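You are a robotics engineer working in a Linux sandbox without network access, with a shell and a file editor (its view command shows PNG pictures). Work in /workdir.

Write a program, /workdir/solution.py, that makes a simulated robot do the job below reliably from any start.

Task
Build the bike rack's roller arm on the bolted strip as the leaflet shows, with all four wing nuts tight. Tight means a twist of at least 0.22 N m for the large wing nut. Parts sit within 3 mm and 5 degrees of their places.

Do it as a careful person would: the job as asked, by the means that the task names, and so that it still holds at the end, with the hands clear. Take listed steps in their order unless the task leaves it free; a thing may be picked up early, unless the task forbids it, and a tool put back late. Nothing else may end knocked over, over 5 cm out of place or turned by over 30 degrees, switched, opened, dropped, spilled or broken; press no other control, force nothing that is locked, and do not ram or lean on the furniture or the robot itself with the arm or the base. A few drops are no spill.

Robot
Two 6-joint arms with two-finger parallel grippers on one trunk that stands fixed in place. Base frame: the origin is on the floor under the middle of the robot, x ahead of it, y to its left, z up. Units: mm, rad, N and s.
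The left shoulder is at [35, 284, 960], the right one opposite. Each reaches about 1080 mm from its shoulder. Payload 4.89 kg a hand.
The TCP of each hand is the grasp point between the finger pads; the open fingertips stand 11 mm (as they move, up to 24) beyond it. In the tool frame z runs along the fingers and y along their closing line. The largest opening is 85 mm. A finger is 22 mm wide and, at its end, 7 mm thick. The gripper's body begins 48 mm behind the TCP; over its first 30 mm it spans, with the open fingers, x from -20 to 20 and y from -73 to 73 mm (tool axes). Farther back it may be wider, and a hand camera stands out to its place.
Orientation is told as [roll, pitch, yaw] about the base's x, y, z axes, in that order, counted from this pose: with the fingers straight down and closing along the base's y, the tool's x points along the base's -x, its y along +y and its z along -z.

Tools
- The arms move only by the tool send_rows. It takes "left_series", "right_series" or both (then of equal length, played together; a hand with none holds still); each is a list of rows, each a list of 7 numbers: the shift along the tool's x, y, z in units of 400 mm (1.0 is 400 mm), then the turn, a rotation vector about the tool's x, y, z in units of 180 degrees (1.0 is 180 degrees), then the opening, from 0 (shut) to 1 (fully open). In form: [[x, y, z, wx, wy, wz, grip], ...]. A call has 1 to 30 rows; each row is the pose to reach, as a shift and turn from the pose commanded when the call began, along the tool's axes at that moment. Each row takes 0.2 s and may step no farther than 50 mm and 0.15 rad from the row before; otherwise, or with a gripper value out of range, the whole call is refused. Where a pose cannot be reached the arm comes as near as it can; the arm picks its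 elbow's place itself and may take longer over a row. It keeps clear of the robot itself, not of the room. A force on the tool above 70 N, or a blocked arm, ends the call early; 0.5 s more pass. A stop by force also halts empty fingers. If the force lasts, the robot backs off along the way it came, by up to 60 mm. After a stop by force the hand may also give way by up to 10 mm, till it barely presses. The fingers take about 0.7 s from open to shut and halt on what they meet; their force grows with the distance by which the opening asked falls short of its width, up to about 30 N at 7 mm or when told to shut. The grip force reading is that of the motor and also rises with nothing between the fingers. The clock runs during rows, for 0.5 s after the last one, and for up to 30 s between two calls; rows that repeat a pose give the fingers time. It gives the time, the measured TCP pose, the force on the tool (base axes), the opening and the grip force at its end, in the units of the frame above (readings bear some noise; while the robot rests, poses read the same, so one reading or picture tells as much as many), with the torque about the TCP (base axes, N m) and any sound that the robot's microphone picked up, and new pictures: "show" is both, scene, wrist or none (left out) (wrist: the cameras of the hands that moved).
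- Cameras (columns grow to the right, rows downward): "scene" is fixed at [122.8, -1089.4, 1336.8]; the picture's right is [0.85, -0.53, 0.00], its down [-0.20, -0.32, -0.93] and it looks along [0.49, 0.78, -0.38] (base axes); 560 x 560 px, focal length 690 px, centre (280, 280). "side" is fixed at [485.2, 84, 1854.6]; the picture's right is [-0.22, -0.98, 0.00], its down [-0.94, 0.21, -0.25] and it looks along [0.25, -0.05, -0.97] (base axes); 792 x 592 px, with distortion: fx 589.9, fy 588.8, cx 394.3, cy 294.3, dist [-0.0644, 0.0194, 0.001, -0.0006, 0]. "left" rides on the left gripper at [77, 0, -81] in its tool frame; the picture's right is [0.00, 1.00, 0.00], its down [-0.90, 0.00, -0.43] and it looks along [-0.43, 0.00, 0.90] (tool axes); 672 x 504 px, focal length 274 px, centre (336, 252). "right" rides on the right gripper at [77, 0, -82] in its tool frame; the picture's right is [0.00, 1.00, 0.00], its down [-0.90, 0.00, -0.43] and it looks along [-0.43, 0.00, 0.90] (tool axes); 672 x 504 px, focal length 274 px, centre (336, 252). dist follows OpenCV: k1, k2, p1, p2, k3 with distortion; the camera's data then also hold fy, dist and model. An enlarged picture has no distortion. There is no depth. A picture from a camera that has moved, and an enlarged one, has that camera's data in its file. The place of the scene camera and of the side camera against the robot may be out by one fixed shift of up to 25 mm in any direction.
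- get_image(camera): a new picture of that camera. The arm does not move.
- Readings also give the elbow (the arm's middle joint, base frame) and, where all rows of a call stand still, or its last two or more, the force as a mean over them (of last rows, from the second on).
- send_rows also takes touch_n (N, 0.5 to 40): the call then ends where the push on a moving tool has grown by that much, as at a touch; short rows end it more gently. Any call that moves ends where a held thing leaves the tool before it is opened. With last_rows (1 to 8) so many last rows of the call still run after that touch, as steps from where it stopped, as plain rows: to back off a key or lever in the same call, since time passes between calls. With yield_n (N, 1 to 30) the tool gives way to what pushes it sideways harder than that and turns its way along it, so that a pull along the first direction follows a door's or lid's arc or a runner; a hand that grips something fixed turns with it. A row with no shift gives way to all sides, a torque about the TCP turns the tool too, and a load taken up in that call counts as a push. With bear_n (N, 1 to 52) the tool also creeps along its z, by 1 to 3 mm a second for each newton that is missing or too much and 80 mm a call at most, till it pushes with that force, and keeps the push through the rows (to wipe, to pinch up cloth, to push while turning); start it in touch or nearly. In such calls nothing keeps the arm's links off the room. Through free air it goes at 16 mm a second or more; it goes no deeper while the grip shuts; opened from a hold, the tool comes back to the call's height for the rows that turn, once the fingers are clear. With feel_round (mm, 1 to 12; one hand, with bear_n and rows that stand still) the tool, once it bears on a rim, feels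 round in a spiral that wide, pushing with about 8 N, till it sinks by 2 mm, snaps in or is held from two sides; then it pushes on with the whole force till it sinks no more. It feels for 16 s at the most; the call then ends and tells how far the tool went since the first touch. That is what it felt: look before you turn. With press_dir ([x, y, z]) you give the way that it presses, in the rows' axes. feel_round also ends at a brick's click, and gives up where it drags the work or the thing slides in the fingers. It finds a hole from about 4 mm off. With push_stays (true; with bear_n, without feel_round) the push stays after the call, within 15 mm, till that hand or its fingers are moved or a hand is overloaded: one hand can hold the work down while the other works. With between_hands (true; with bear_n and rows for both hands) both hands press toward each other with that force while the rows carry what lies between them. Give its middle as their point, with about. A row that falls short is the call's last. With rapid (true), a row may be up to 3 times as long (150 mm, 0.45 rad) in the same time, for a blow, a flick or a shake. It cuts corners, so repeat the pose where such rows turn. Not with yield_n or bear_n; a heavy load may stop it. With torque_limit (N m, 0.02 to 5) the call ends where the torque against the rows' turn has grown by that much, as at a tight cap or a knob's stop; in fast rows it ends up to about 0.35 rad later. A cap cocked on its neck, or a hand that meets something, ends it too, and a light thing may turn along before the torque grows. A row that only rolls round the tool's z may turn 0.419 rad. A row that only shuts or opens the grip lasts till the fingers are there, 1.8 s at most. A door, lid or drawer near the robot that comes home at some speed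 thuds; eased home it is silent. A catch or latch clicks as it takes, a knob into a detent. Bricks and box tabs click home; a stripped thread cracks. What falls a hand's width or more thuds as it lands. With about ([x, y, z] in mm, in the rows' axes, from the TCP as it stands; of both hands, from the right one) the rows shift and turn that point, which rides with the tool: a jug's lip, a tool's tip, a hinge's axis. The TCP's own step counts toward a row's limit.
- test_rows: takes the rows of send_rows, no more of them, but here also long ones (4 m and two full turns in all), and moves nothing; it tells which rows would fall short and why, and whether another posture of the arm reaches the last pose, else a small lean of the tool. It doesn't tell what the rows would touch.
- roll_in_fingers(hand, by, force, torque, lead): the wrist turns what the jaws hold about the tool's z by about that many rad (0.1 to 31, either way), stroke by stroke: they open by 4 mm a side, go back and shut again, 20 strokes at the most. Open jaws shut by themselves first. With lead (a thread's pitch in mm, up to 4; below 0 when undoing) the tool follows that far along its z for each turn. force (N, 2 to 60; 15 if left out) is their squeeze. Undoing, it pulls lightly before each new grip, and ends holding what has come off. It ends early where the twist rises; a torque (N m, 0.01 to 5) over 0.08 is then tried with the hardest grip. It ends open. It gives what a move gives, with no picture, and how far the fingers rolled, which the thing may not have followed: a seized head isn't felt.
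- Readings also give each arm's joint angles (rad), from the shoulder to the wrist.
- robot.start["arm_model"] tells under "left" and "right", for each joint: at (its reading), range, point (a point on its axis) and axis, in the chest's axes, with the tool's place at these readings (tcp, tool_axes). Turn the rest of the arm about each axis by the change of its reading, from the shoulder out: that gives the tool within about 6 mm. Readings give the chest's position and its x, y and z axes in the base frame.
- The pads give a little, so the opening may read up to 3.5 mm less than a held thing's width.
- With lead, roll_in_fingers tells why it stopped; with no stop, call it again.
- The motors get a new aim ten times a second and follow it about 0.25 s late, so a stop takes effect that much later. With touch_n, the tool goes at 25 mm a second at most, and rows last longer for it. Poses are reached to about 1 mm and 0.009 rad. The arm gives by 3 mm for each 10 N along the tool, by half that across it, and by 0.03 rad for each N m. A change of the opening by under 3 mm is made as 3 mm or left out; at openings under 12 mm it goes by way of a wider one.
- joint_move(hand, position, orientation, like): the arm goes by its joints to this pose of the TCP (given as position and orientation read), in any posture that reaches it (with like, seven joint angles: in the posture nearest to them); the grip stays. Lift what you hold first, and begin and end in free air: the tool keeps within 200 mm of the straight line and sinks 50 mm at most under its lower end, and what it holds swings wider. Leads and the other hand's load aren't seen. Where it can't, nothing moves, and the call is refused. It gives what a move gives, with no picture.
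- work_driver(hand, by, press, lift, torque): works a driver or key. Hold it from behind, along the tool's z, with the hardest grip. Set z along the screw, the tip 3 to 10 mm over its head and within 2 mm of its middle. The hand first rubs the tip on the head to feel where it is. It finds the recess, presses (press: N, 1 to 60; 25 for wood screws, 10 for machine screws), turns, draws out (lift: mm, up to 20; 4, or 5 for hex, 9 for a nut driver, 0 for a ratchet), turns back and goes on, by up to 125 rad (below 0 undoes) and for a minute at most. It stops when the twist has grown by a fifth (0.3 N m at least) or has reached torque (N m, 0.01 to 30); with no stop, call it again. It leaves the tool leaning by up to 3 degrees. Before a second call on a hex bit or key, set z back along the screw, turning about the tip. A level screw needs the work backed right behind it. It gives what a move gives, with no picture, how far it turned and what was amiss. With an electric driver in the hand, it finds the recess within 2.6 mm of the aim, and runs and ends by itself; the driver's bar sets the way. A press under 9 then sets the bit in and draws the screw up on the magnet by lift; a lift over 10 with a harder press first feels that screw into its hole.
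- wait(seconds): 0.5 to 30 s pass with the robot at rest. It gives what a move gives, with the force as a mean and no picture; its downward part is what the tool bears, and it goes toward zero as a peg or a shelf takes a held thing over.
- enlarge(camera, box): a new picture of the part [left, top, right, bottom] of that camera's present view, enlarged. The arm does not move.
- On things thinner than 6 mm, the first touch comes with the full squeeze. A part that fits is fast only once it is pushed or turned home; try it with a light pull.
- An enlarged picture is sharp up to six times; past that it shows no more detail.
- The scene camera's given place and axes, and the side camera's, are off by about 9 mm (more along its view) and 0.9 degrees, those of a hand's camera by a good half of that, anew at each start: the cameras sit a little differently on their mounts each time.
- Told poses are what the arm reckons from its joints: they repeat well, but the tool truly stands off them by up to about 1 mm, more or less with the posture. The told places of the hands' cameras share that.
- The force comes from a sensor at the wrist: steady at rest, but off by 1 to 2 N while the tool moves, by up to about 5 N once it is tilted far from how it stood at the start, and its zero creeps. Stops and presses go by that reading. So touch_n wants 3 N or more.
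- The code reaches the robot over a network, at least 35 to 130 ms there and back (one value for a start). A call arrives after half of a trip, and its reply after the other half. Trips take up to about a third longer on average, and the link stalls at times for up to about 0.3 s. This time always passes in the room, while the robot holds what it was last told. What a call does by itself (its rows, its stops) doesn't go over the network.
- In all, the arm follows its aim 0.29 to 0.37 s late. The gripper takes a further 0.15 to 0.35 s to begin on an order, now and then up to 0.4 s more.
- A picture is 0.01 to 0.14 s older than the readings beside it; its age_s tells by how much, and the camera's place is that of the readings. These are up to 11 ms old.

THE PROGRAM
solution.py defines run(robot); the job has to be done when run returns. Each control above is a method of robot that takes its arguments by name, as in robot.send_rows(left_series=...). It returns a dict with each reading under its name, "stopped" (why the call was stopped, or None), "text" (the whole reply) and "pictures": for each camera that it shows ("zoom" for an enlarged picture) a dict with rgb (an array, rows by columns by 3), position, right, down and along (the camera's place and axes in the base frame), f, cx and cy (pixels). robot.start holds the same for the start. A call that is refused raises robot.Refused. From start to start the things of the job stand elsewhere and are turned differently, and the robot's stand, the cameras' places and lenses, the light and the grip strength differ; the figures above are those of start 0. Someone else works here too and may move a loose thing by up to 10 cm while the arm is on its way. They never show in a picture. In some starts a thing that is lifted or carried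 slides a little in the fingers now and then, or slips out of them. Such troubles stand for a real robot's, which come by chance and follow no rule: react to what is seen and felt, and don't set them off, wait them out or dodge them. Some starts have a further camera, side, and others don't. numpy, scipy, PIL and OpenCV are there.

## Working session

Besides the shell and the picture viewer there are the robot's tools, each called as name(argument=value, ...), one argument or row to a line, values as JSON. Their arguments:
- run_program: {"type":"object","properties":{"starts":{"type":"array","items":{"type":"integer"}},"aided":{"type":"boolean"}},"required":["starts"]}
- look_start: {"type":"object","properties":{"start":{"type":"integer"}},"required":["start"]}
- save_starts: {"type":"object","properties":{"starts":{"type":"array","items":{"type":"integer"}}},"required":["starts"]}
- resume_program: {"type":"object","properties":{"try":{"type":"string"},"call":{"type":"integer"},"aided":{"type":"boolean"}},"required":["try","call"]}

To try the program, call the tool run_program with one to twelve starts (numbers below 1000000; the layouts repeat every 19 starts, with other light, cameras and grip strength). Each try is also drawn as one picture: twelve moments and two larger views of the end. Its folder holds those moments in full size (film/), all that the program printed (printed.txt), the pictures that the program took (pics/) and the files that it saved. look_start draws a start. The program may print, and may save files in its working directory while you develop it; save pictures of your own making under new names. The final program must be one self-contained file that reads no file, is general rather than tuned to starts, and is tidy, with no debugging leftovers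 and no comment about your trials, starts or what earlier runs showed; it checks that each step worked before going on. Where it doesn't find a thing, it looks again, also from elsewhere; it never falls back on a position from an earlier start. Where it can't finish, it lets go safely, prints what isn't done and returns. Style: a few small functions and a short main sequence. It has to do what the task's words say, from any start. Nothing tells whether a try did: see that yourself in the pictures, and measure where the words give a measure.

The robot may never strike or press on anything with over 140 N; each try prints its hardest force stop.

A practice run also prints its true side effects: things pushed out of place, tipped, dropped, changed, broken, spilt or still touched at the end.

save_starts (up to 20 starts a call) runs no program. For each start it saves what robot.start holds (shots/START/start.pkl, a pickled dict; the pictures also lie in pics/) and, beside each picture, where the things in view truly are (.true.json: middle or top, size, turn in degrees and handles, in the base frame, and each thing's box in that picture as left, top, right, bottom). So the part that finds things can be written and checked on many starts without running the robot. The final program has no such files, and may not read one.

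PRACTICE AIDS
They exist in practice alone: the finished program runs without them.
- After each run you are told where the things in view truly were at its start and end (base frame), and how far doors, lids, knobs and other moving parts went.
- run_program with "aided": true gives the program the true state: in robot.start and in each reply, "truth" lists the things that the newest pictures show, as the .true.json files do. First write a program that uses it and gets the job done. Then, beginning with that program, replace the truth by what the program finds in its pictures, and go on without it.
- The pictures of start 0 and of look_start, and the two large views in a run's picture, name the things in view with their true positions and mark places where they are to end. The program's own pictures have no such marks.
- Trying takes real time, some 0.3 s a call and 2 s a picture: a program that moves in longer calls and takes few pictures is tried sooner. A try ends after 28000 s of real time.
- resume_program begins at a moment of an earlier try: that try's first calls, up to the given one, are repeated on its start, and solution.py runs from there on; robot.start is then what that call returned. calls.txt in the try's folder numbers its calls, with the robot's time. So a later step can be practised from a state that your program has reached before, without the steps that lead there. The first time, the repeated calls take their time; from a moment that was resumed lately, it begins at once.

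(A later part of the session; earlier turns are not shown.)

```bash
cd /workdir && ls && wc -l src/*.py dev/*
```

```text
dev
old
pics
runs
shots
solution.py
src
start0
tmp
   76 src/1_geom.py
  226 src/2_edges.py
   76 src/3_parts.py
  225 src/4_arm.py
   91 src/5_bench.py
  149 src/6_find.py
  221 src/7_plan.py
   40 dev/ba.py
   23 dev/ba2.py
   32 dev/base0.py
   55 dev/c1.py
   22 dev/c2.py
   40 dev/c3.py
   31 dev/c4.py
   23 dev/c5.py
    1 dev/cal5.py
   32 dev/e1.py
   23 dev/e2.py
   29 dev/e3.py
   19 dev/e4.py
   26 dev/e5.py
   10 dev/f1.py
   19 dev/f2.py
   13 dev/f3.py
   17 dev/f4.py
   25 dev/f5.py
   17 dev/f6.py
   11 dev/f7.py
   35 dev/geo1.py
   59 dev/geo2.py
    7 dev/hack.py
    3 dev/mk.sh
   47 dev/off.py
   28 dev/p1.py
    7 dev/p2.py
   26 dev/rect.py
   32 dev/s1.py
   15 dev/s2.py
   12 dev/t1.py
 1843 total
```

```bash
cd /workdir && cat src/0* 2>/dev/null; cat src/1_geom.py src/2_edges.py src/3_parts.py
```

```text
"""Builds the bike rack's roller arm on its bolted strip, in the order of the leaflet.

Parts are found, and found again before each grasp and each insertion, by fitting edge models to the
pictures of the hand cameras. Poses are 4 x 4 matrices in mm; angles are in degrees.
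"""
import copy
import itertools
from dataclasses import dataclass
from functools import cached_property, lru_cache

import cv2
import numpy as np
from scipy.spatial.transform import Rotation

# ---------------------------------------------------------------- poses

X, Y, Z = np.eye(3)
norm = np.linalg.norm


def unit(v):
    return v / norm(v, axis=-1, keepdims=True)


def turn(axis, degrees=None):
    """Rotation about an axis by degrees, or by a rotation vector."""
    return Rotation.from_rotvec(axis if degrees is None else np.radians(degrees) * np.asarray(axis)).as_matrix()


def rotvec(R):
    return Rotation.from_matrix(R).as_rotvec()


def swing(a, b):
    """The shortest rotation that takes direction a to direction b."""
    return Rotation.align_vectors([b], [a])[0].as_matrix()


def pose(p=(0, 0, 0), R=np.eye(3)):
    T = np.eye(4)
    T[:3, :3], T[:3, 3] = R, p
    return T


def spin(axis, degrees):
    return pose(R=turn(axis, degrees))


def inv(T):
    return pose(-T[:3, :3].T @ T[:3, 3], T[:3, :3].T)


def apply(T, points):
    """Points (n x 3, or one) moved by a pose, or by each of a stack of poses."""
    origin = T[:3, 3] if T.ndim == 2 else T[:, None, :3, 3]
    return np.asarray(points, float) @ np.swapaxes(T[..., :3, :3], -1, -2) + origin


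def shifted(T, by):
    T = T.copy()
    T[..., :3, 3] += by
    return T


def tilt_of(T):
    return np.degrees(np.arccos(np.clip(abs(T[..., 2, 2]), 0, 1)))


def levelled(T):
    return pose(T[:3, 3], swing(T[:3, 2], Z * np.sign(T[2, 2])) @ T[:3, :3])


def angle_between(A, B):
    return np.degrees(norm(rotvec(A[:3, :3].T @ B[:3, :3])))


# ---------------------------------------------------------------- shapes

def ring(radius, n=40, at=(0, 0)):
    a = (np.arange(n) + 0.5) * 2 * np.pi / n
    return np.c_[np.cos(a), np.sin(a)] * radius + at


def rectangle(dx, dy, at=(0, 0)):
    return np.array([[dx, -dy], [dx, dy], [-dx, dy], [-dx, -dy]], float) + at


def outward(outline):
    """An anticlockwise outline in the plane z = 0, and the normals of its sides."""
    flat = np.c_[outline, np.zeros(len(outline))]
    return flat, unit(np.cross(np.roll(flat, -1, 0) - flat, Z))


class Solid:
    """A convex body."""

    def __init__(self, corners, normals):
        self.corners, self.normals, self.offsets = corners, normals, (corners @ normals.T).max(0)
        self.centre = corners.mean(0)
        self.radius = norm(corners - self.centre, axis=1).max()

    def at(self, T):
        return Solid(apply(T, self.corners), self.normals @ T[:3, :3].T)

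    def hides(self, points, eye, margin):
        """Which points lie behind the body, grown by margin, as seen from eye."""
        rate, room = (eye - points) @ self.normals.T, self.offsets + margin - points @ self.normals.T
        t = room / np.where(abs(rate) < 1e-9, 1e-9, rate)
        return np.where(rate < 0, t, 0).max(1).clip(0) < np.where(rate >= 0, t, 1).min(1)


def prism(outline, z0, z1):
    flat, normals = outward(outline)
    return Solid(np.vstack([flat + z0 * Z, flat + z1 * Z]), np.vstack([normals, Z, -Z]))


def box(xs, ys, zs):
    return prism(rectangle(np.ptp(xs) / 2, np.ptp(ys) / 2, (np.mean(xs), np.mean(ys))), *zs)


class Shape:
    """A body made of prisms: points along its edges, and its convex pieces."""

    def __init__(self, step=1.5):
        self.step, self.solids = step, []
        self.edges = np.zeros((0, 13))  # point, stretch of edge, both faces' normals, seen only in outline

    def edge(self, a, b, n1, n2, T=np.eye(4), smooth=False):
        n = max(1, round(norm(b - a) / self.step))
        points = apply(T, a + (b - a) * (np.arange(n)[:, None] + 0.5) / n)
        rest = np.r_[T[:3, :3] @ (b - a) / n, T[:3, :3] @ n1, T[:3, :3] @ n2, smooth]
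        self.edges = np.vstack([self.edges, np.c_[points, np.tile(rest, (n, 1))]])

    def add(self, outline, z0, z1, T=np.eye(4), pieces=None, bevel=0.0):
        flat, normals = outward(outline)
        top, bottom = (z1 - bevel) * Z, (z0 + bevel) * Z
        for a, b, n, before in zip(flat, np.roll(flat, -1, 0), normals, np.roll(normals, 1, 0)):
            self.edge(a + top, b + top, n, Z, T)
            self.edge(a + bottom, b + bottom, n, -Z, T)
            self.edge(a + bottom, a + top, n, before, T, smooth=True)
        self.solids += [prism(piece, z0, z1).at(T) for piece in pieces or [outline]]
        return self

    def drill(self, radius, z0, z1, places=((0, 0),)):
        for place in places:
            rim = outward(ring(radius, 24, place))[0]
            for a, b in zip(rim, np.roll(rim, -1, 0)):
                self.edge(a + z1 * Z, b + z1 * Z, Z, Z)
                self.edge(a + z0 * Z, b + z0 * Z, -Z, -Z)
        return self

    def at(self, T):
        return [solid.at(T) for solid in self.solids]

    @cached_property
    def points(self):
        return self.edges[::1 + len(self.edges) // 400, :3]

    @cached_property
    def centre(self):
        return (self.edges[:, :3].min(0) + self.edges[:, :3].max(0)) / 2


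# ---------------------------------------------------------------- fitting shapes to pictures

class View:
    """A picture with its camera's pose; screens are the solids known to stand in the way."""

    def __init__(self, picture, T, screens=()):
        self.T, self.screens, self.rgb = T, list(screens), np.asarray(picture["rgb"])[..., :3]
        self.f, self.centre = picture["f"], np.array([picture["cx"], picture["cy"]]) - 0.5
        self.size = np.array(self.rgb.shape[1::-1])
        self.light = cv2.GaussianBlur((self.rgb.astype(np.float32) / 255) ** 2.2, (0, 0), 0.8)
        self.tone = np.sqrt(255 * self.light ** (1 / 2.2) + 8)

    def behind(self, screens, T=None):
        """The same picture with further screens, or as if taken from another pose."""
        view = copy.copy(self)
        view.screens, view.T = self.screens + screens, self.T if T is None else T
        return view

    def project(self, points):
        q = apply(inv(self.T), points)
        return q[..., :2] / np.maximum(q[..., 2:], 1) * self.f + self.centre

    def inside(self, uv, border=3):
        return ((uv > border) & (uv < self.size - 1 - border)).all(-1)

    def screened(self, points):
        hidden, eye = ~self.inside(self.project(points)), self.T[:3, 3]
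        if self.screens:
            towards = np.array([solid.centre for solid in self.screens]) - eye
            grazing = (towards ** 2).sum(1) - np.array([solid.radius + 1 for solid in self.screens]) ** 2
            near = (unit(points - eye) @ towards.T > np.sqrt(grazing.clip(0))).any(0) | (grazing < 0)
            for solid in itertools.compress(self.screens, near):
                hidden |= solid.hides(points, eye, 1.0)
        return hidden

    def visible_edges(self, shape, T):
        """The shape's edge points that can be seen: the points, their pixels, normals and weights.

        The weights add up to 1 if nothing stands in the way."""
        eye, e = apply(inv(T), self.T[:3, 3]), shape.edges
        front1, front2 = (((eye - e[:, :3]) * e[:, k:k + 3]).sum(1) > 0 for k in (6, 9))
        e = e[np.where(e[:, 12] > 0, front1 ^ front2, front1 | front2)]
        if len(shape.solids) > 1:
            e = e[~np.any([solid.hides(e[:, :3], eye, -0.25) for solid in shape.solids], 0)]
        points = apply(T, e[:, :3])
        uv, seen = self.project(points), ~self.screened(points)
        along = self.project(apply(T, e[:, :3] + 0.1 * e[:, 3:6])) - uv + 1e-9
        length = norm(along, axis=1)
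        return e[seen, :3], uv[seen], unit(along[seen, ::-1]) * [1, -1], length[seen] / length.sum()

    def find_edges(self, uv, normal, span):
        """For each edge point the best edge in the picture within span (pixels), and its clearness."""
        s = np.arange(-int(span) - 2, int(span) + 3)
        line = uv[:, None] + s[None, :, None] * normal[:, None]
        profile = sum(sample(self.light, line + k * normal[:, None, ::-1] * [1, -1]) for k in (-2, 0, 2)) / 3
        profile *= 3.6 * (profile.mean(1, keepdims=True) + 0.003) ** -0.77
        slope = norm(profile[:, 2:] - profile[:, :-2], axis=2)
        left, mid, right, s = slope[:, :-2], slope[:, 1:-1], slope[:, 2:], s[2:-2]
        clear = np.where((mid >= left) & (mid > right), mid ** 2 / (mid ** 2 + 0.5 ** 2), 0)
        best = (clear * np.exp(-(s / span) ** 2)).argmax(1)
        a, b, c, clear = (v[np.arange(len(best)), best] for v in (left, mid, right, clear))
        offset = s[best] + np.clip(0.5 * (c - a) / np.maximum(2 * b - a - c, 1e-6), -0.5, 0.5)
        return uv + offset[:, None] * normal, clear

    def top_view(self, image, frame, xs, ys):
        """The image laid on the frame's plane z = 0, and where it has any content."""
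        uv = self.project(apply(frame, np.stack(np.broadcast_arrays(xs[:, None], ys[None], 0.0), -1)))
        return sample(image, uv), self.inside(uv)


def sample(image, uv):
    uv = uv.astype(np.float32)
    return cv2.remap(image, uv[..., 0], uv[..., 1], cv2.INTER_LINEAR, borderMode=cv2.BORDER_REPLICATE)


def fit(shape, T, view, slack, axes=np.eye(3), least=0.0):
    """Fit a shape's pose to a view; it may shift (3 x mm) and turn (3 x degrees) by about slack along the axes.

    Gives the pose and the share of the edges in view (of at least so much of all) that the picture bears out."""
    sigma, x = np.r_[slack[:3], np.radians(slack[3:])] + 1e-6, np.zeros(6)
    steps, centre, share = np.diag([0.1] * 3 + [0.002] * 3), apply(T, shape.centre), 0.0
    scale = view.f / max(apply(inv(view.T), centre)[2], 30)

    def nudged(by):
        R = turn(axes @ by[3:])
        return pose(centre + axes @ by[:3] - R @ centre, R) @ T

    for reach in (3, 2, 1.2, 0.7, 0.5):
        points, uv, normal, weight = view.visible_edges(shape, nudged(x))
        if len(points) < 15:
            return T, 0.0
        found, clear = view.find_edges(uv, normal, max(reach * scale, 1.5))
        e, *moved = (((view.project(apply(nudged(at), points)) - found) * normal).sum(1) / scale
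                     for at in (x, *(x + steps)))
        J, dx = (np.array(moved) - e).T / steps.sum(0), np.zeros(6)
        for width in (1, 0.5, 0.3):
            w = clear * weight / weight.mean() / (1 + ((e + J @ dx) / (width * reach)) ** 2) ** 2 / (0.5 * reach) ** 2
            dx = -np.linalg.solve(J.T * w @ J + np.diag(sigma ** -2), J.T * w @ e + x / sigma ** 2)
        x += dx
        share = weight @ (clear * np.exp(-0.5 * ((e + J @ dx) / max(0.35, 0.9 / scale)) ** 2)) / max(weight.sum(), least)
    return nudged(x), share


def search(shape, guesses, view, radius, keep):
    """Slide each guessed pose sideways by up to radius (mm); gives the poses that match the picture best."""
    camera, outline = inv(view.T), apply(guesses[0], shape.points)
    scale = view.f / max(apply(camera, outline.mean(0))[2], 30)
    pixels, margin = view.project(outline), 1.3 * scale * (radius + 25)
    low = np.clip(pixels.min(0) - margin, 0, view.size - 20).astype(int)
    high = np.clip(pixels.max(0) + margin, low + 20, view.size).astype(int)
    step = 1.3 if radius < 12 else 2.0
    k = min(1.0, 2 / step / scale)
    tone = cv2.resize(view.tone[low[1]:high[1], low[0]:high[0]], None, fx=k, fy=k, interpolation=cv2.INTER_AREA)
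    tone = cv2.GaussianBlur(tone, (0, 0), 0.6)
    g = (cv2.Sobel(tone, cv2.CV_32F, 1, 0) + 1j * cv2.Sobel(tone, cv2.CV_32F, 0, 1)) / 4
    field = (g * g).sum(2) / ((abs(g) ** 2).sum(2) + 0.7 ** 2)  # the edges' doubled directions
    field = cv2.GaussianBlur(np.dstack([field.real, field.imag]).astype(np.float32), (0, 0), 1.2)
    ticks = np.arange(-(radius // step), radius // step + 1) * step
    shifts = np.array([(x, y, 0) for x in ticks for y in ticks if np.hypot(x, y) <= radius + 0.6])
    ranked = []
    for T in guesses:
        points, _, normal, length = view.visible_edges(shape, T)
        if len(points) < 15:
            continue
        some = np.searchsorted(length.cumsum(), np.linspace(0.005, 0.995, 50 + len(points) // 8) * length.sum())
        doubled = (normal[some] @ [1, 1j]) ** 2
        weight = np.exp(3 * (doubled[:, None] / doubled).real).sum(1) ** -0.5  # rare directions count more
        q = (apply(camera @ T, points[some]) + (shifts @ camera[:3, :3].T)[:, None]).astype(np.float32)
        seen = sample(field, (q[..., :2] / q[..., 2:] * view.f + view.centre - low + 0.5) * k - 0.5)
        match = (seen[..., 0] * doubled.real + seen[..., 1] * doubled.imag) @ weight / weight.sum()
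        ranked.append((match.max(), shifted(T, shifts[match.argmax()])))
    return [T for _, T in sorted(ranked, key=lambda entry: -entry[0])[:keep]]


def best_fit(shape, guesses, view, radius, slack, keep=3, **options):
    fits = [fit(shape, T, view, slack, **options) for T in search(shape, guesses, view, radius, keep)]
    return max(fits, key=lambda entry: entry[1], default=(guesses[0], 0.0))


# ---------------------------------------------------------------- the kit

BOLT_Y = (141.5, 45.0, -45.0, -141.5)  # along the strip
BOLT_TOP, BOARD, PITCH = 119.3, 15.0, 1.25
HOLES = [(0, y) for y in BOLT_Y]
WING = [(7.7, 2.9), (12.9, 4.6), (19.7, 13.2), (19.7, 20.35), (15.85, 23.2), (11.6, 21.7), (6.5, 10.0)]
HALF_FORK = [(18.8, 66), (-30, 66), (-84.8, 54), (-84.8, 36), (-40, 28), (-22.4, 14)]


def disc(radius, height, hole, sides=40, bevel=0.0):
    return Shape().add(ring(radius, sides), 0, height, bevel=bevel).drill(hole, 0, height)


def wing_nut():
    shape = Shape(1.0).add(ring(8.25, 32), 0, 11.7, bevel=0.6).drill(4.2, 0, 11.7)
    for s in (1, -1):
        shape.add(WING, -2, 2, pose(R=np.c_[s * Y, Z, s * X]))
    return shape


def tyre_fork():
    half, prong = np.array(HALF_FORK), np.array([(-19, 66), *HALF_FORK[1:], (-19, 14)])
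    outline = np.vstack([half, (-19.2, 0), half[::-1] * [1, -1]])
    pieces = [rectangle(19, 66), prong, prong[::-1] * [1, -1]]
    return Shape(2.5).add(outline, 0, BOARD, pieces=pieces).drill(4.7, 0, BOARD, HOLES[1:3])


def bolted_strip():
    shape = Shape(3.0).add(rectangle(19, 166.5), 0, BOARD)
    shape.edges = shape.edges[(shape.edges[:, 2] > BOARD - 1) | (abs(shape.edges[:, 1]) < 135)]
    for place in HOLES:
        shape.add(ring(4, 12, place), BOLT_TOP - 21.6, BOLT_TOP - 1.5)
    return shape


@lru_cache(None)
def bolt_tips(ys):
    shape = Shape(1.0).drill(3, BOLT_TOP, BOLT_TOP, [(0, y) for y in ys])
    for y in ys:
        shape.add(ring(4, 24, (0, y)), BOLT_TOP - 21.6, BOLT_TOP - 1.5)
    return shape


SHAPE = dict(flange=disc(24.9, 8, 4.65, bevel=0.5), roller=disc(16.95, 60, 5.6, bevel=0.1),
             spacer=disc(20.05, 30.5, 4.6, sides=8), washer=disc(11.4, 3, 5.05, bevel=0.1),
             cover=Shape(3.0).add(rectangle(19, 166.5), 0, BOARD).drill(4.7, 0, BOARD, HOLES),
             fork=tyre_fork(), nut=wing_nut())
STRIP = bolted_strip()
BOLTS = [prism(ring(4, 12, place), BOARD, BOLT_TOP) for place in HOLES]
SPINS = dict(flange=24, roller=24, washer=24, spacer=8, nut=2, cover=2, fork=1)  # like poses about the hole

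# The leaflet's steps: the part, the places along the strip, the height of the seat.
OUTER, INNER = BOLT_Y[::3], BOLT_Y[1:3]
LEAFLET = [("flange", OUTER, 15), ("roller", OUTER, 23), ("flange", OUTER, 83), ("spacer", INNER, 15),
           ("fork", [0], 45.5), ("spacer", INNER, 60.5), ("cover", [0], 91), ("washer", BOLT_Y, 106),
           ("nut", BOLT_Y, 109)]

# The mat and what is fixed to it, about the middle of the strip.
BENCH_HEIGHT = 750.0  # a first guess for the search
MAT_X, MAT_Y, TABLE, LEAFLET_FOOT, WALL = (-185, 135), (-460, 460), -12.0, 140, 285
PEGS = [(0, -235 - 55 * k) for k in range(4)]
RESTS = [("cover", (100, 0, 12)), ("fork", (104, 330, 12))] + [("washer", (*peg, 12)) for peg in PEGS]
FIXTURES = ([box((-32, 32), (s * 135, s * 179), (0, 12)) for s in (1, -1)]
            + [box((73, 127), (s * 81, s * 99), (0, 12)) for s in (1, -1)]
            + [box((17, 124), (330 + s * 36, 330 + s * 54), (0, 12)) for s in (1, -1)]
            + [prism(ring(r, 12, peg), 0, top) for peg in PEGS for r, top in ((9, 12), (2.7, 20))])


@lru_cache(None)
def symmetries(kind):
    """The moves of a part that leave it looking the same."""
    height = 2 * SHAPE[kind].centre[2]
    flips = [np.eye(4)] + [pose(height * Z, turn(X, 180))] * (kind != "nut")
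    return np.array([flip @ spin(Z, 360 * k / SPINS[kind]) for flip in flips for k in range(SPINS[kind])])
```

```bash
cd /workdir && cat src/4_arm.py src/5_bench.py
```

```text
# ---------------------------------------------------------------- the arms

FULL_OPENING = 85.0
DOWN = np.diag([-1.0, 1.0, -1.0])  # the tool's axes at roll, pitch and yaw zero
STRETCH_MARGIN = 5.0               # how far short of straight the arm stays
TWIST_LIMIT = 170.0                # the last joint's range, less a margin
PAD_EDGES = [((-10.5, 0, -30), (-10.5, 0, -5)), ((-6, 0, -0.2), (6, 0, -0.2)), ((11, 1.75, -35), (11, 1.75, -6)),
             ((11, 6.8, -12), (11, 6.8, -6)), ((10, 1.5, -1.75), (10, 6, -1.75)), ((11, 1.5, -37.25), (11, 6, -37.25))]


class Mishap(Exception):
    """A step did not go as planned."""


class Slip(Mishap):
    """The held part has left the fingers."""


def fingertip(opening):
    """How far the fingertips stand beyond the TCP."""
    return 24.3 - 57 * (1 - np.cos(np.arcsin((opening / 2 - 5.9) / 57)))


def hand_boxes(opening, tip):
    """Pads, fingers, links, body and camera, each as its x, y and z ranges in the tool's frame."""
    y = opening / 2
    finger = [((-11, 11), (y, y + 7.5), (tip - 38, tip)), ((-8, 8), (y + 7, y + 14), (tip - 44, tip - 6)),
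              ((-15, 15), (y, y + 32), (-48, tip - 43)), ((-20, 20), (0, y / 2 + 51), (-66, -48)),
              ((-20, 20), (0, 71), (-102, -66))]
    body = [((-38, 38), (-38, 38), (-180, -102)), ((-54, -29), (-18, 18), (-120, -82)),
            ((65, 97), (-16, 16), (-115, -83)), ((37, 70), (-8, 8), (-128, -105))]
    return [(xs, sorted(np.multiply(ys, s)), zs) for xs, ys, zs in finger for s in (1, -1)] + body


@lru_cache(64)
def hand_points(opening, shut):
    """Points all over the hand as it shuts from one opening to the other."""
    points = []
    for ranges in hand_boxes(opening, fingertip(shut)):
        grid = np.stack(np.meshgrid(*(np.linspace(a, b, int((b - a) / 10) + 2) for a, b in ranges)), -1).reshape(-1, 3)
        points.append(grid[((grid == grid.min(0)) | (grid == grid.max(0))).any(1)])
    return np.vstack(points)


def told_axes(picture):
    return Rotation.from_matrix(np.c_[picture["right"], picture["down"], picture["along"]]).as_matrix()


class Arm:
    """One arm with its gripper and camera."""

    def __init__(self, robot, side):
        self.robot, self.side, self.asked = robot, side, FULL_OPENING
        self.shift = np.zeros(3)  # from this arm's readings to the frame that both arms share
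        self.load = self.held = self.grasp = None  # the part in hand, its pose in the tool's frame, the grasp
        self.read(robot.start)
        self.measure_links(robot.start["arm_model"][side], robot.start["chest position"])
        self.calibrate(robot.start["pictures"][side])

    def measure_links(self, model, chest):
        points, axes = np.array(model["point"]), np.array(model["axis"])
        self.shoulder, self.offset = points[0] + chest, (points[6] - points[0]) @ axes[1]
        links = np.diff(points[[0, 3, 4]], axis=0)
        self.length = norm(links - np.outer(links @ axes[1], axes[1]), axis=1).sum()
        self.wrist = abs((points[6] - points[5]) @ axes[5])
        self.hand = norm(np.cross(model["tcp"] - points[5], axes[5]))

    def calibrate(self, picture):
        """Find the camera's true place on the hand from where it sees the finger pads."""
        self.told_eye = inv(self.T) @ pose(picture["position"], told_axes(picture))
        self.lens, pads = View(picture, self.told_eye), Shape(1.0)
        for s in (1, -1):
            for a, b in (np.array(PAD_EDGES) + [0, self.width / 2, fingertip(self.width)]) * [1, s, 1]:
                pads.edge(a, b, X, X)
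        guesses = [pose(z * Z, turn(Z, a)) for z in range(-18, 19, 3) for a in (-1.5, 0, 1.5)]
        T, self.calibration = best_fit(pads, guesses, self.lens, 16, [4, 4, 6, 2, 2, 2], 6)
        self.eye = inv(T) @ self.told_eye

    def read(self, reply):
        R = Rotation.from_euler("xyz", reply[self.side + "_orientation"]).as_matrix() @ DOWN
        self.T = pose(reply[self.side + "_position"] + self.shift, R)
        self.width = reply[self.side + "_grip_width"]
        self.force, self.moment = (np.array(reply[self.side + name]) for name in ("_wrist_force", "_moment"))

    # Reach. These take a pose of the tool, or a stack of them.

    def joints(self, T):
        """The places of the three wrist joints, and the direction of the last joint's zero."""
        centre = T[..., :3, 3] - self.hand * T[..., :3, 2]
        x, y, _ = np.moveaxis(centre - self.shoulder, -1, 0)
        plane = np.arctan2(y, x) - np.arcsin(np.clip(self.offset / np.hypot(x, y), -1, 1))
        across = np.stack([-np.sin(plane), np.cos(plane), 0 * plane], -1)
        zero = unit(np.cross(T[..., :3, 2], across))
        bend = centre - self.wrist * zero
        return np.stack([centre, bend, bend - self.offset * across], -2), zero

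    def twist(self, T):
        zero = self.joints(T)[1]
        return np.degrees(np.arctan2((zero * T[..., :3, 1]).sum(-1), -(zero * T[..., :3, 0]).sum(-1)))

    def spare_reach(self, T):
        return self.length - STRETCH_MARGIN - norm(self.joints(T)[0][..., 2, :] - self.shoulder, axis=-1)

    def twisted(self, T, twist):
        return T @ spin(Z, self.twist(T) - twist)

    def drawn_in(self, T):
        """The pose, drawn toward the shoulder as far as the reach demands."""
        for _ in range(20):
            if self.spare_reach(T) >= -1:
                break
            T = shifted(T, unit((self.shoulder - T[:3, 3]) * [1, 1, 0]) * -self.spare_reach(T))
        return T

    def headroom(self, relief, T, opening, shut, margin):
        """How far the arm could sink from this pose before it came within margin of something."""
        joints = self.joints(T)[0]
        forearm = joints[2] + np.outer([0.1, 0.2, 0.3], self.shoulder - joints[2])
        return min(relief.headroom(apply(T, hand_points(round(opening), round(shut))), margin),
                   relief.headroom(np.vstack([joints, forearm]), 56) - 62)

    # Motion. These give why the arm stopped early, or None.

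    def send(self, rows, **options):
        """Play rows of shift (mm), rotation vector (rad) and opening (mm)."""
        rows = np.array(rows, float) / [400, 400, 400, np.pi, np.pi, np.pi, FULL_OPENING]
        reply = self.robot.send_rows(**{self.side + "_series": rows.tolist()}, **options)
        self.read(reply)
        if self.load and self.width < 0.5 * self.grasp.width:
            raise Slip(f"the {self.load.kind} left the fingers")
        return reply["stopped"]

    def between(self, A, B, step):
        """Poses from A to B that ease in and out and keep the last joint within its range."""
        tilt, a, b = rotvec(swing(A[:3, 2], B[:3, 2])), self.twist(A), self.twist(B)
        n = int(1.5 * norm(B[:3, 3] - A[:3, 3]) / step) + 1
        while True:
            s = np.arange(1, n + 1) / n
            poses = [self.drawn_in(self.twisted(pose(A[:3, 3] + k * (B - A)[:3, 3], turn(k * tilt) @ A[:3, :3]),
                                                a + k * (b - a))) for k in s * s * (3 - 2 * s)]
            worst = max(map(angle_between, [A] + poses, poses))
            if worst < 7.8:
                return poses
            n = int(n * worst / 7.5) + 1

    def follow(self, poses, **options):
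        start = self.T
        while poses:
            steps = [inv(start) @ T for T in poses[:len(poses) // 2 if 30 < len(poses) <= 60 else 30]]
            rows = [[*D[:3, 3], *rotvec(D[:3, :3]), self.asked] for D in steps]
            rows = list(itertools.takewhile(lambda row: norm(row[3:6]) < 2.8, rows))
            stopped = self.send(rows, **options)
            if stopped:
                return stopped
            start, poses = poses[len(rows) - 1], poses[len(rows):]
        return None

    def move(self, *targets, step=42.0):
        """Move through free air."""
        poses = [self.T]
        for T in targets:
            poses += self.between(poses[-1], T, step)
        stopped = self.follow(poses[1:] + poses[-1:])
        if stopped or norm((self.T - poses[-1])[:3, 3]) > 12:
            raise Mishap(stopped or "the arm fell short")

    def feel(self, *legs, touch=6.0):
        """Move straight along the legs, each a target and the length of a row, till the tool touches."""
        poses = [self.T]
        for T, step in legs:
            start = poses[-1]
            n = int(max(norm((T - start)[:3, 3]) / step, angle_between(start, T) / 3)) + 1
            D = inv(start) @ T
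            poses += [start @ pose(k / n * D[:3, 3], turn(k / n * rotvec(D[:3, :3]))) for k in range(1, n + 1)]
        return self.follow(poses[1:], touch_n=touch)

    def settle(self, T, within):
        for _ in range(3):
            if norm((T - self.T)[:3, 3]) < within and angle_between(self.T, T) < 0.5 * within:
                break
            self.move(T)

    def grip(self, opening):
        self.asked = float(np.clip(opening, 0, FULL_OPENING))
        self.send([[0, 0, 0, 0, 0, 0, self.asked]] * 2)

    def let_go(self, opening):
        self.load = None
        self.grip(opening)

    # Pictures.

    def fingers(self, T):
        return [box(*ranges).at(T) for ranges in hand_boxes(self.width, fingertip(self.width))[:6]]

    def sight(self, T):
        """What the camera would have in view from a pose of the tool."""
        return self.lens.behind(self.fingers(T), T @ self.eye)

    def view(self, picture):
        tool = pose(self.T[:3, 3], told_axes(picture) @ self.told_eye[:3, :3].T)
        return View(picture, tool @ self.eye, self.fingers(tool))

    def enlarge(self, low, high):
        return self.robot.enlarge(camera=self.side, box=np.rint([*low, *high]).astype(int).tolist())["pictures"]["zoom"]

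    def look(self, points, border):
        """A picture that is enlarged to show the points with a border (mm) around them."""
        uv = self.sight(self.T).project(np.vstack([points + border * d for d in (X, -X, Y, -Y)]))
        low, high, whole = uv.min(0).clip(0, self.lens.size), uv.max(0).clip(0, self.lens.size), self.lens.size
        half = whole * np.clip(((high - low) / whole).max(), 0.2, 1) / 2
        middle = np.clip((low + high) / 2, half, whole - half)
        return self.view(self.enlarge(middle - half, middle + half))

    def look_wide(self):
        """A sharp picture of all that lies clear of the fingers, put together from four enlarged ones."""
        size = np.array([4, 3]) * min(round(0.195 * self.lens.f), self.lens.size[0] // 8)
        corner = np.array([self.lens.size[0] // 2 - size[0], 0])
        tiles = [self.enlarge(corner + size * at, corner + size * at + size) for at in ((0, 0), (1, 0), (0, 1), (1, 1))]
        a, b, c, d = (np.asarray(tile["rgb"], np.float32)[..., :3] + 1 for tile in tiles)
        top, bottom = (np.hstack([l, r * np.median(l[:, -2:] / r[:, :2], (0, 1))]) for l, r in ((a, b), (c, d)))
        rgb = np.vstack([top, bottom * np.median(top[-2:] / bottom[:2], (0, 1))])
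        return self.view(dict(tiles[0], rgb=rgb))


# ---------------------------------------------------------------- the bench and what lies on it

@dataclass(eq=False)
class Part:
    kind: str
    T: np.ndarray
    share: float = 1.0  # how well the last picture bore it out
    misses: int = 0

    @property
    def shape(self):
        return SHAPE[self.kind]

    @property
    def centre(self):
        return apply(self.T, self.shape.centre)


SEATS = [Part(kind, pose([0, y, z])) for kind, ys, z in LEAFLET for y in ys]  # in the strip's frame


class Relief:
    """A height map of the bench with the given solids on it."""
    CELL, XS, YS = 2.0, np.arange(-340, 340, 2.0), np.arange(-760, 760, 2.0)

    def __init__(self, frame, solids):
        self.frame, self.grown = frame, {}
        x, y = np.meshgrid(self.XS, self.YS, indexing="ij")
        self.top = np.where((MAT_X[0] <= x) & (x <= MAT_X[1]) & (abs(y) <= MAT_Y[1]), 0, TABLE).astype(np.float32)
        leaflet = (x > LEAFLET_FOOT) & (abs(y) < 225)
        self.top[leaflet] = np.minimum(TABLE + (x[leaflet] - LEAFLET_FOOT) * 2.75, 280)
        self.top[x > WALL] = 2000
        for solid in solids:
            corners = apply(inv(frame), solid.corners)
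            outline, cover = cv2.convexHull(self.cells(corners, 16)[:, ::-1].copy()), np.zeros(self.top.shape, np.uint8)
            cv2.fillConvexPoly(cover, outline, 1, shift=4)
            np.maximum(self.top, corners[:, 2].max(), out=self.top, where=cover > 0)

    def cells(self, points, fine=1):
        cells = (points[..., :2] - [self.XS[0], self.YS[0]]) / self.CELL
        return np.rint(cells.clip(0, np.array(self.top.shape) - 1) * fine).astype(np.int32)

    def headroom(self, points, margin=0):
        """The least height of the points over whatever lies under them or within margin to the side."""
        n = 2 * round(margin / self.CELL) + 1
        if n not in self.grown:
            self.grown[n] = (cv2.dilate if n > 0 else cv2.erode)(self.top, np.ones((abs(n), abs(n)), np.uint8))
        points = apply(inv(self.frame), points)
        cells = self.cells(points)
        return (points[..., 2] - self.grown[n][cells[..., 0], cells[..., 1]]).min(-1)

    def rested(self, shape, T, eye):
        """The pose, moved along the line of sight till the shape rests on the bench."""
        ray = apply(T, shape.centre) - eye
        return shifted(T, -self.headroom(apply(T, shape.points)) * ray / ray[2])


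class Bench:
    """What is known of the bench: its level frame, the loose strip, the parts and other things."""

    def __init__(self, frame, arms):
        self.frame, self.strip, self.arms = frame, frame, arms
        self.loose, self.mounted, self.clutter = [Part(kind, frame @ pose(p)) for kind, p in RESTS], [], []

    def lacks(self, kind):
        known = sum(part.kind == kind and part.share > SURE for part in self.loose + self.mounted)
        return known < sum(seat.kind == kind for seat in SEATS)

    def things(self, without=None):
        """The solids of all parts, which hide what lies behind them."""
        loose = [solid for part in self.loose if part is not without for solid in part.shape.at(part.T)]
        return loose + [solid for part in self.mounted for solid in part.shape.at(self.strip @ part.T)]

    def bolts(self):
        return [bolt.at(self.strip) for bolt in BOLTS]

    def fixtures(self):
        return [f.at(self.frame) for f in FIXTURES] + [STRIP.solids[0].at(self.strip)] + self.bolts()

    def relief(self, without=None, finished=False):
        """The bench's heights as they are, or with the whole roller arm built."""
        to_come = [solid for seat in SEATS * finished for solid in seat.shape.at(self.strip @ seat.T)]
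        return Relief(self.frame, self.fixtures() + self.things(without) + self.clutter + to_come)

    @cached_property
    def ground(self):
        """What loose parts may rest on."""
        low = [f.at(self.frame) for f in FIXTURES + STRIP.solids[:1] if f.corners[:, 2].max() <= BOARD]
        return Relief(self.frame, low)
```

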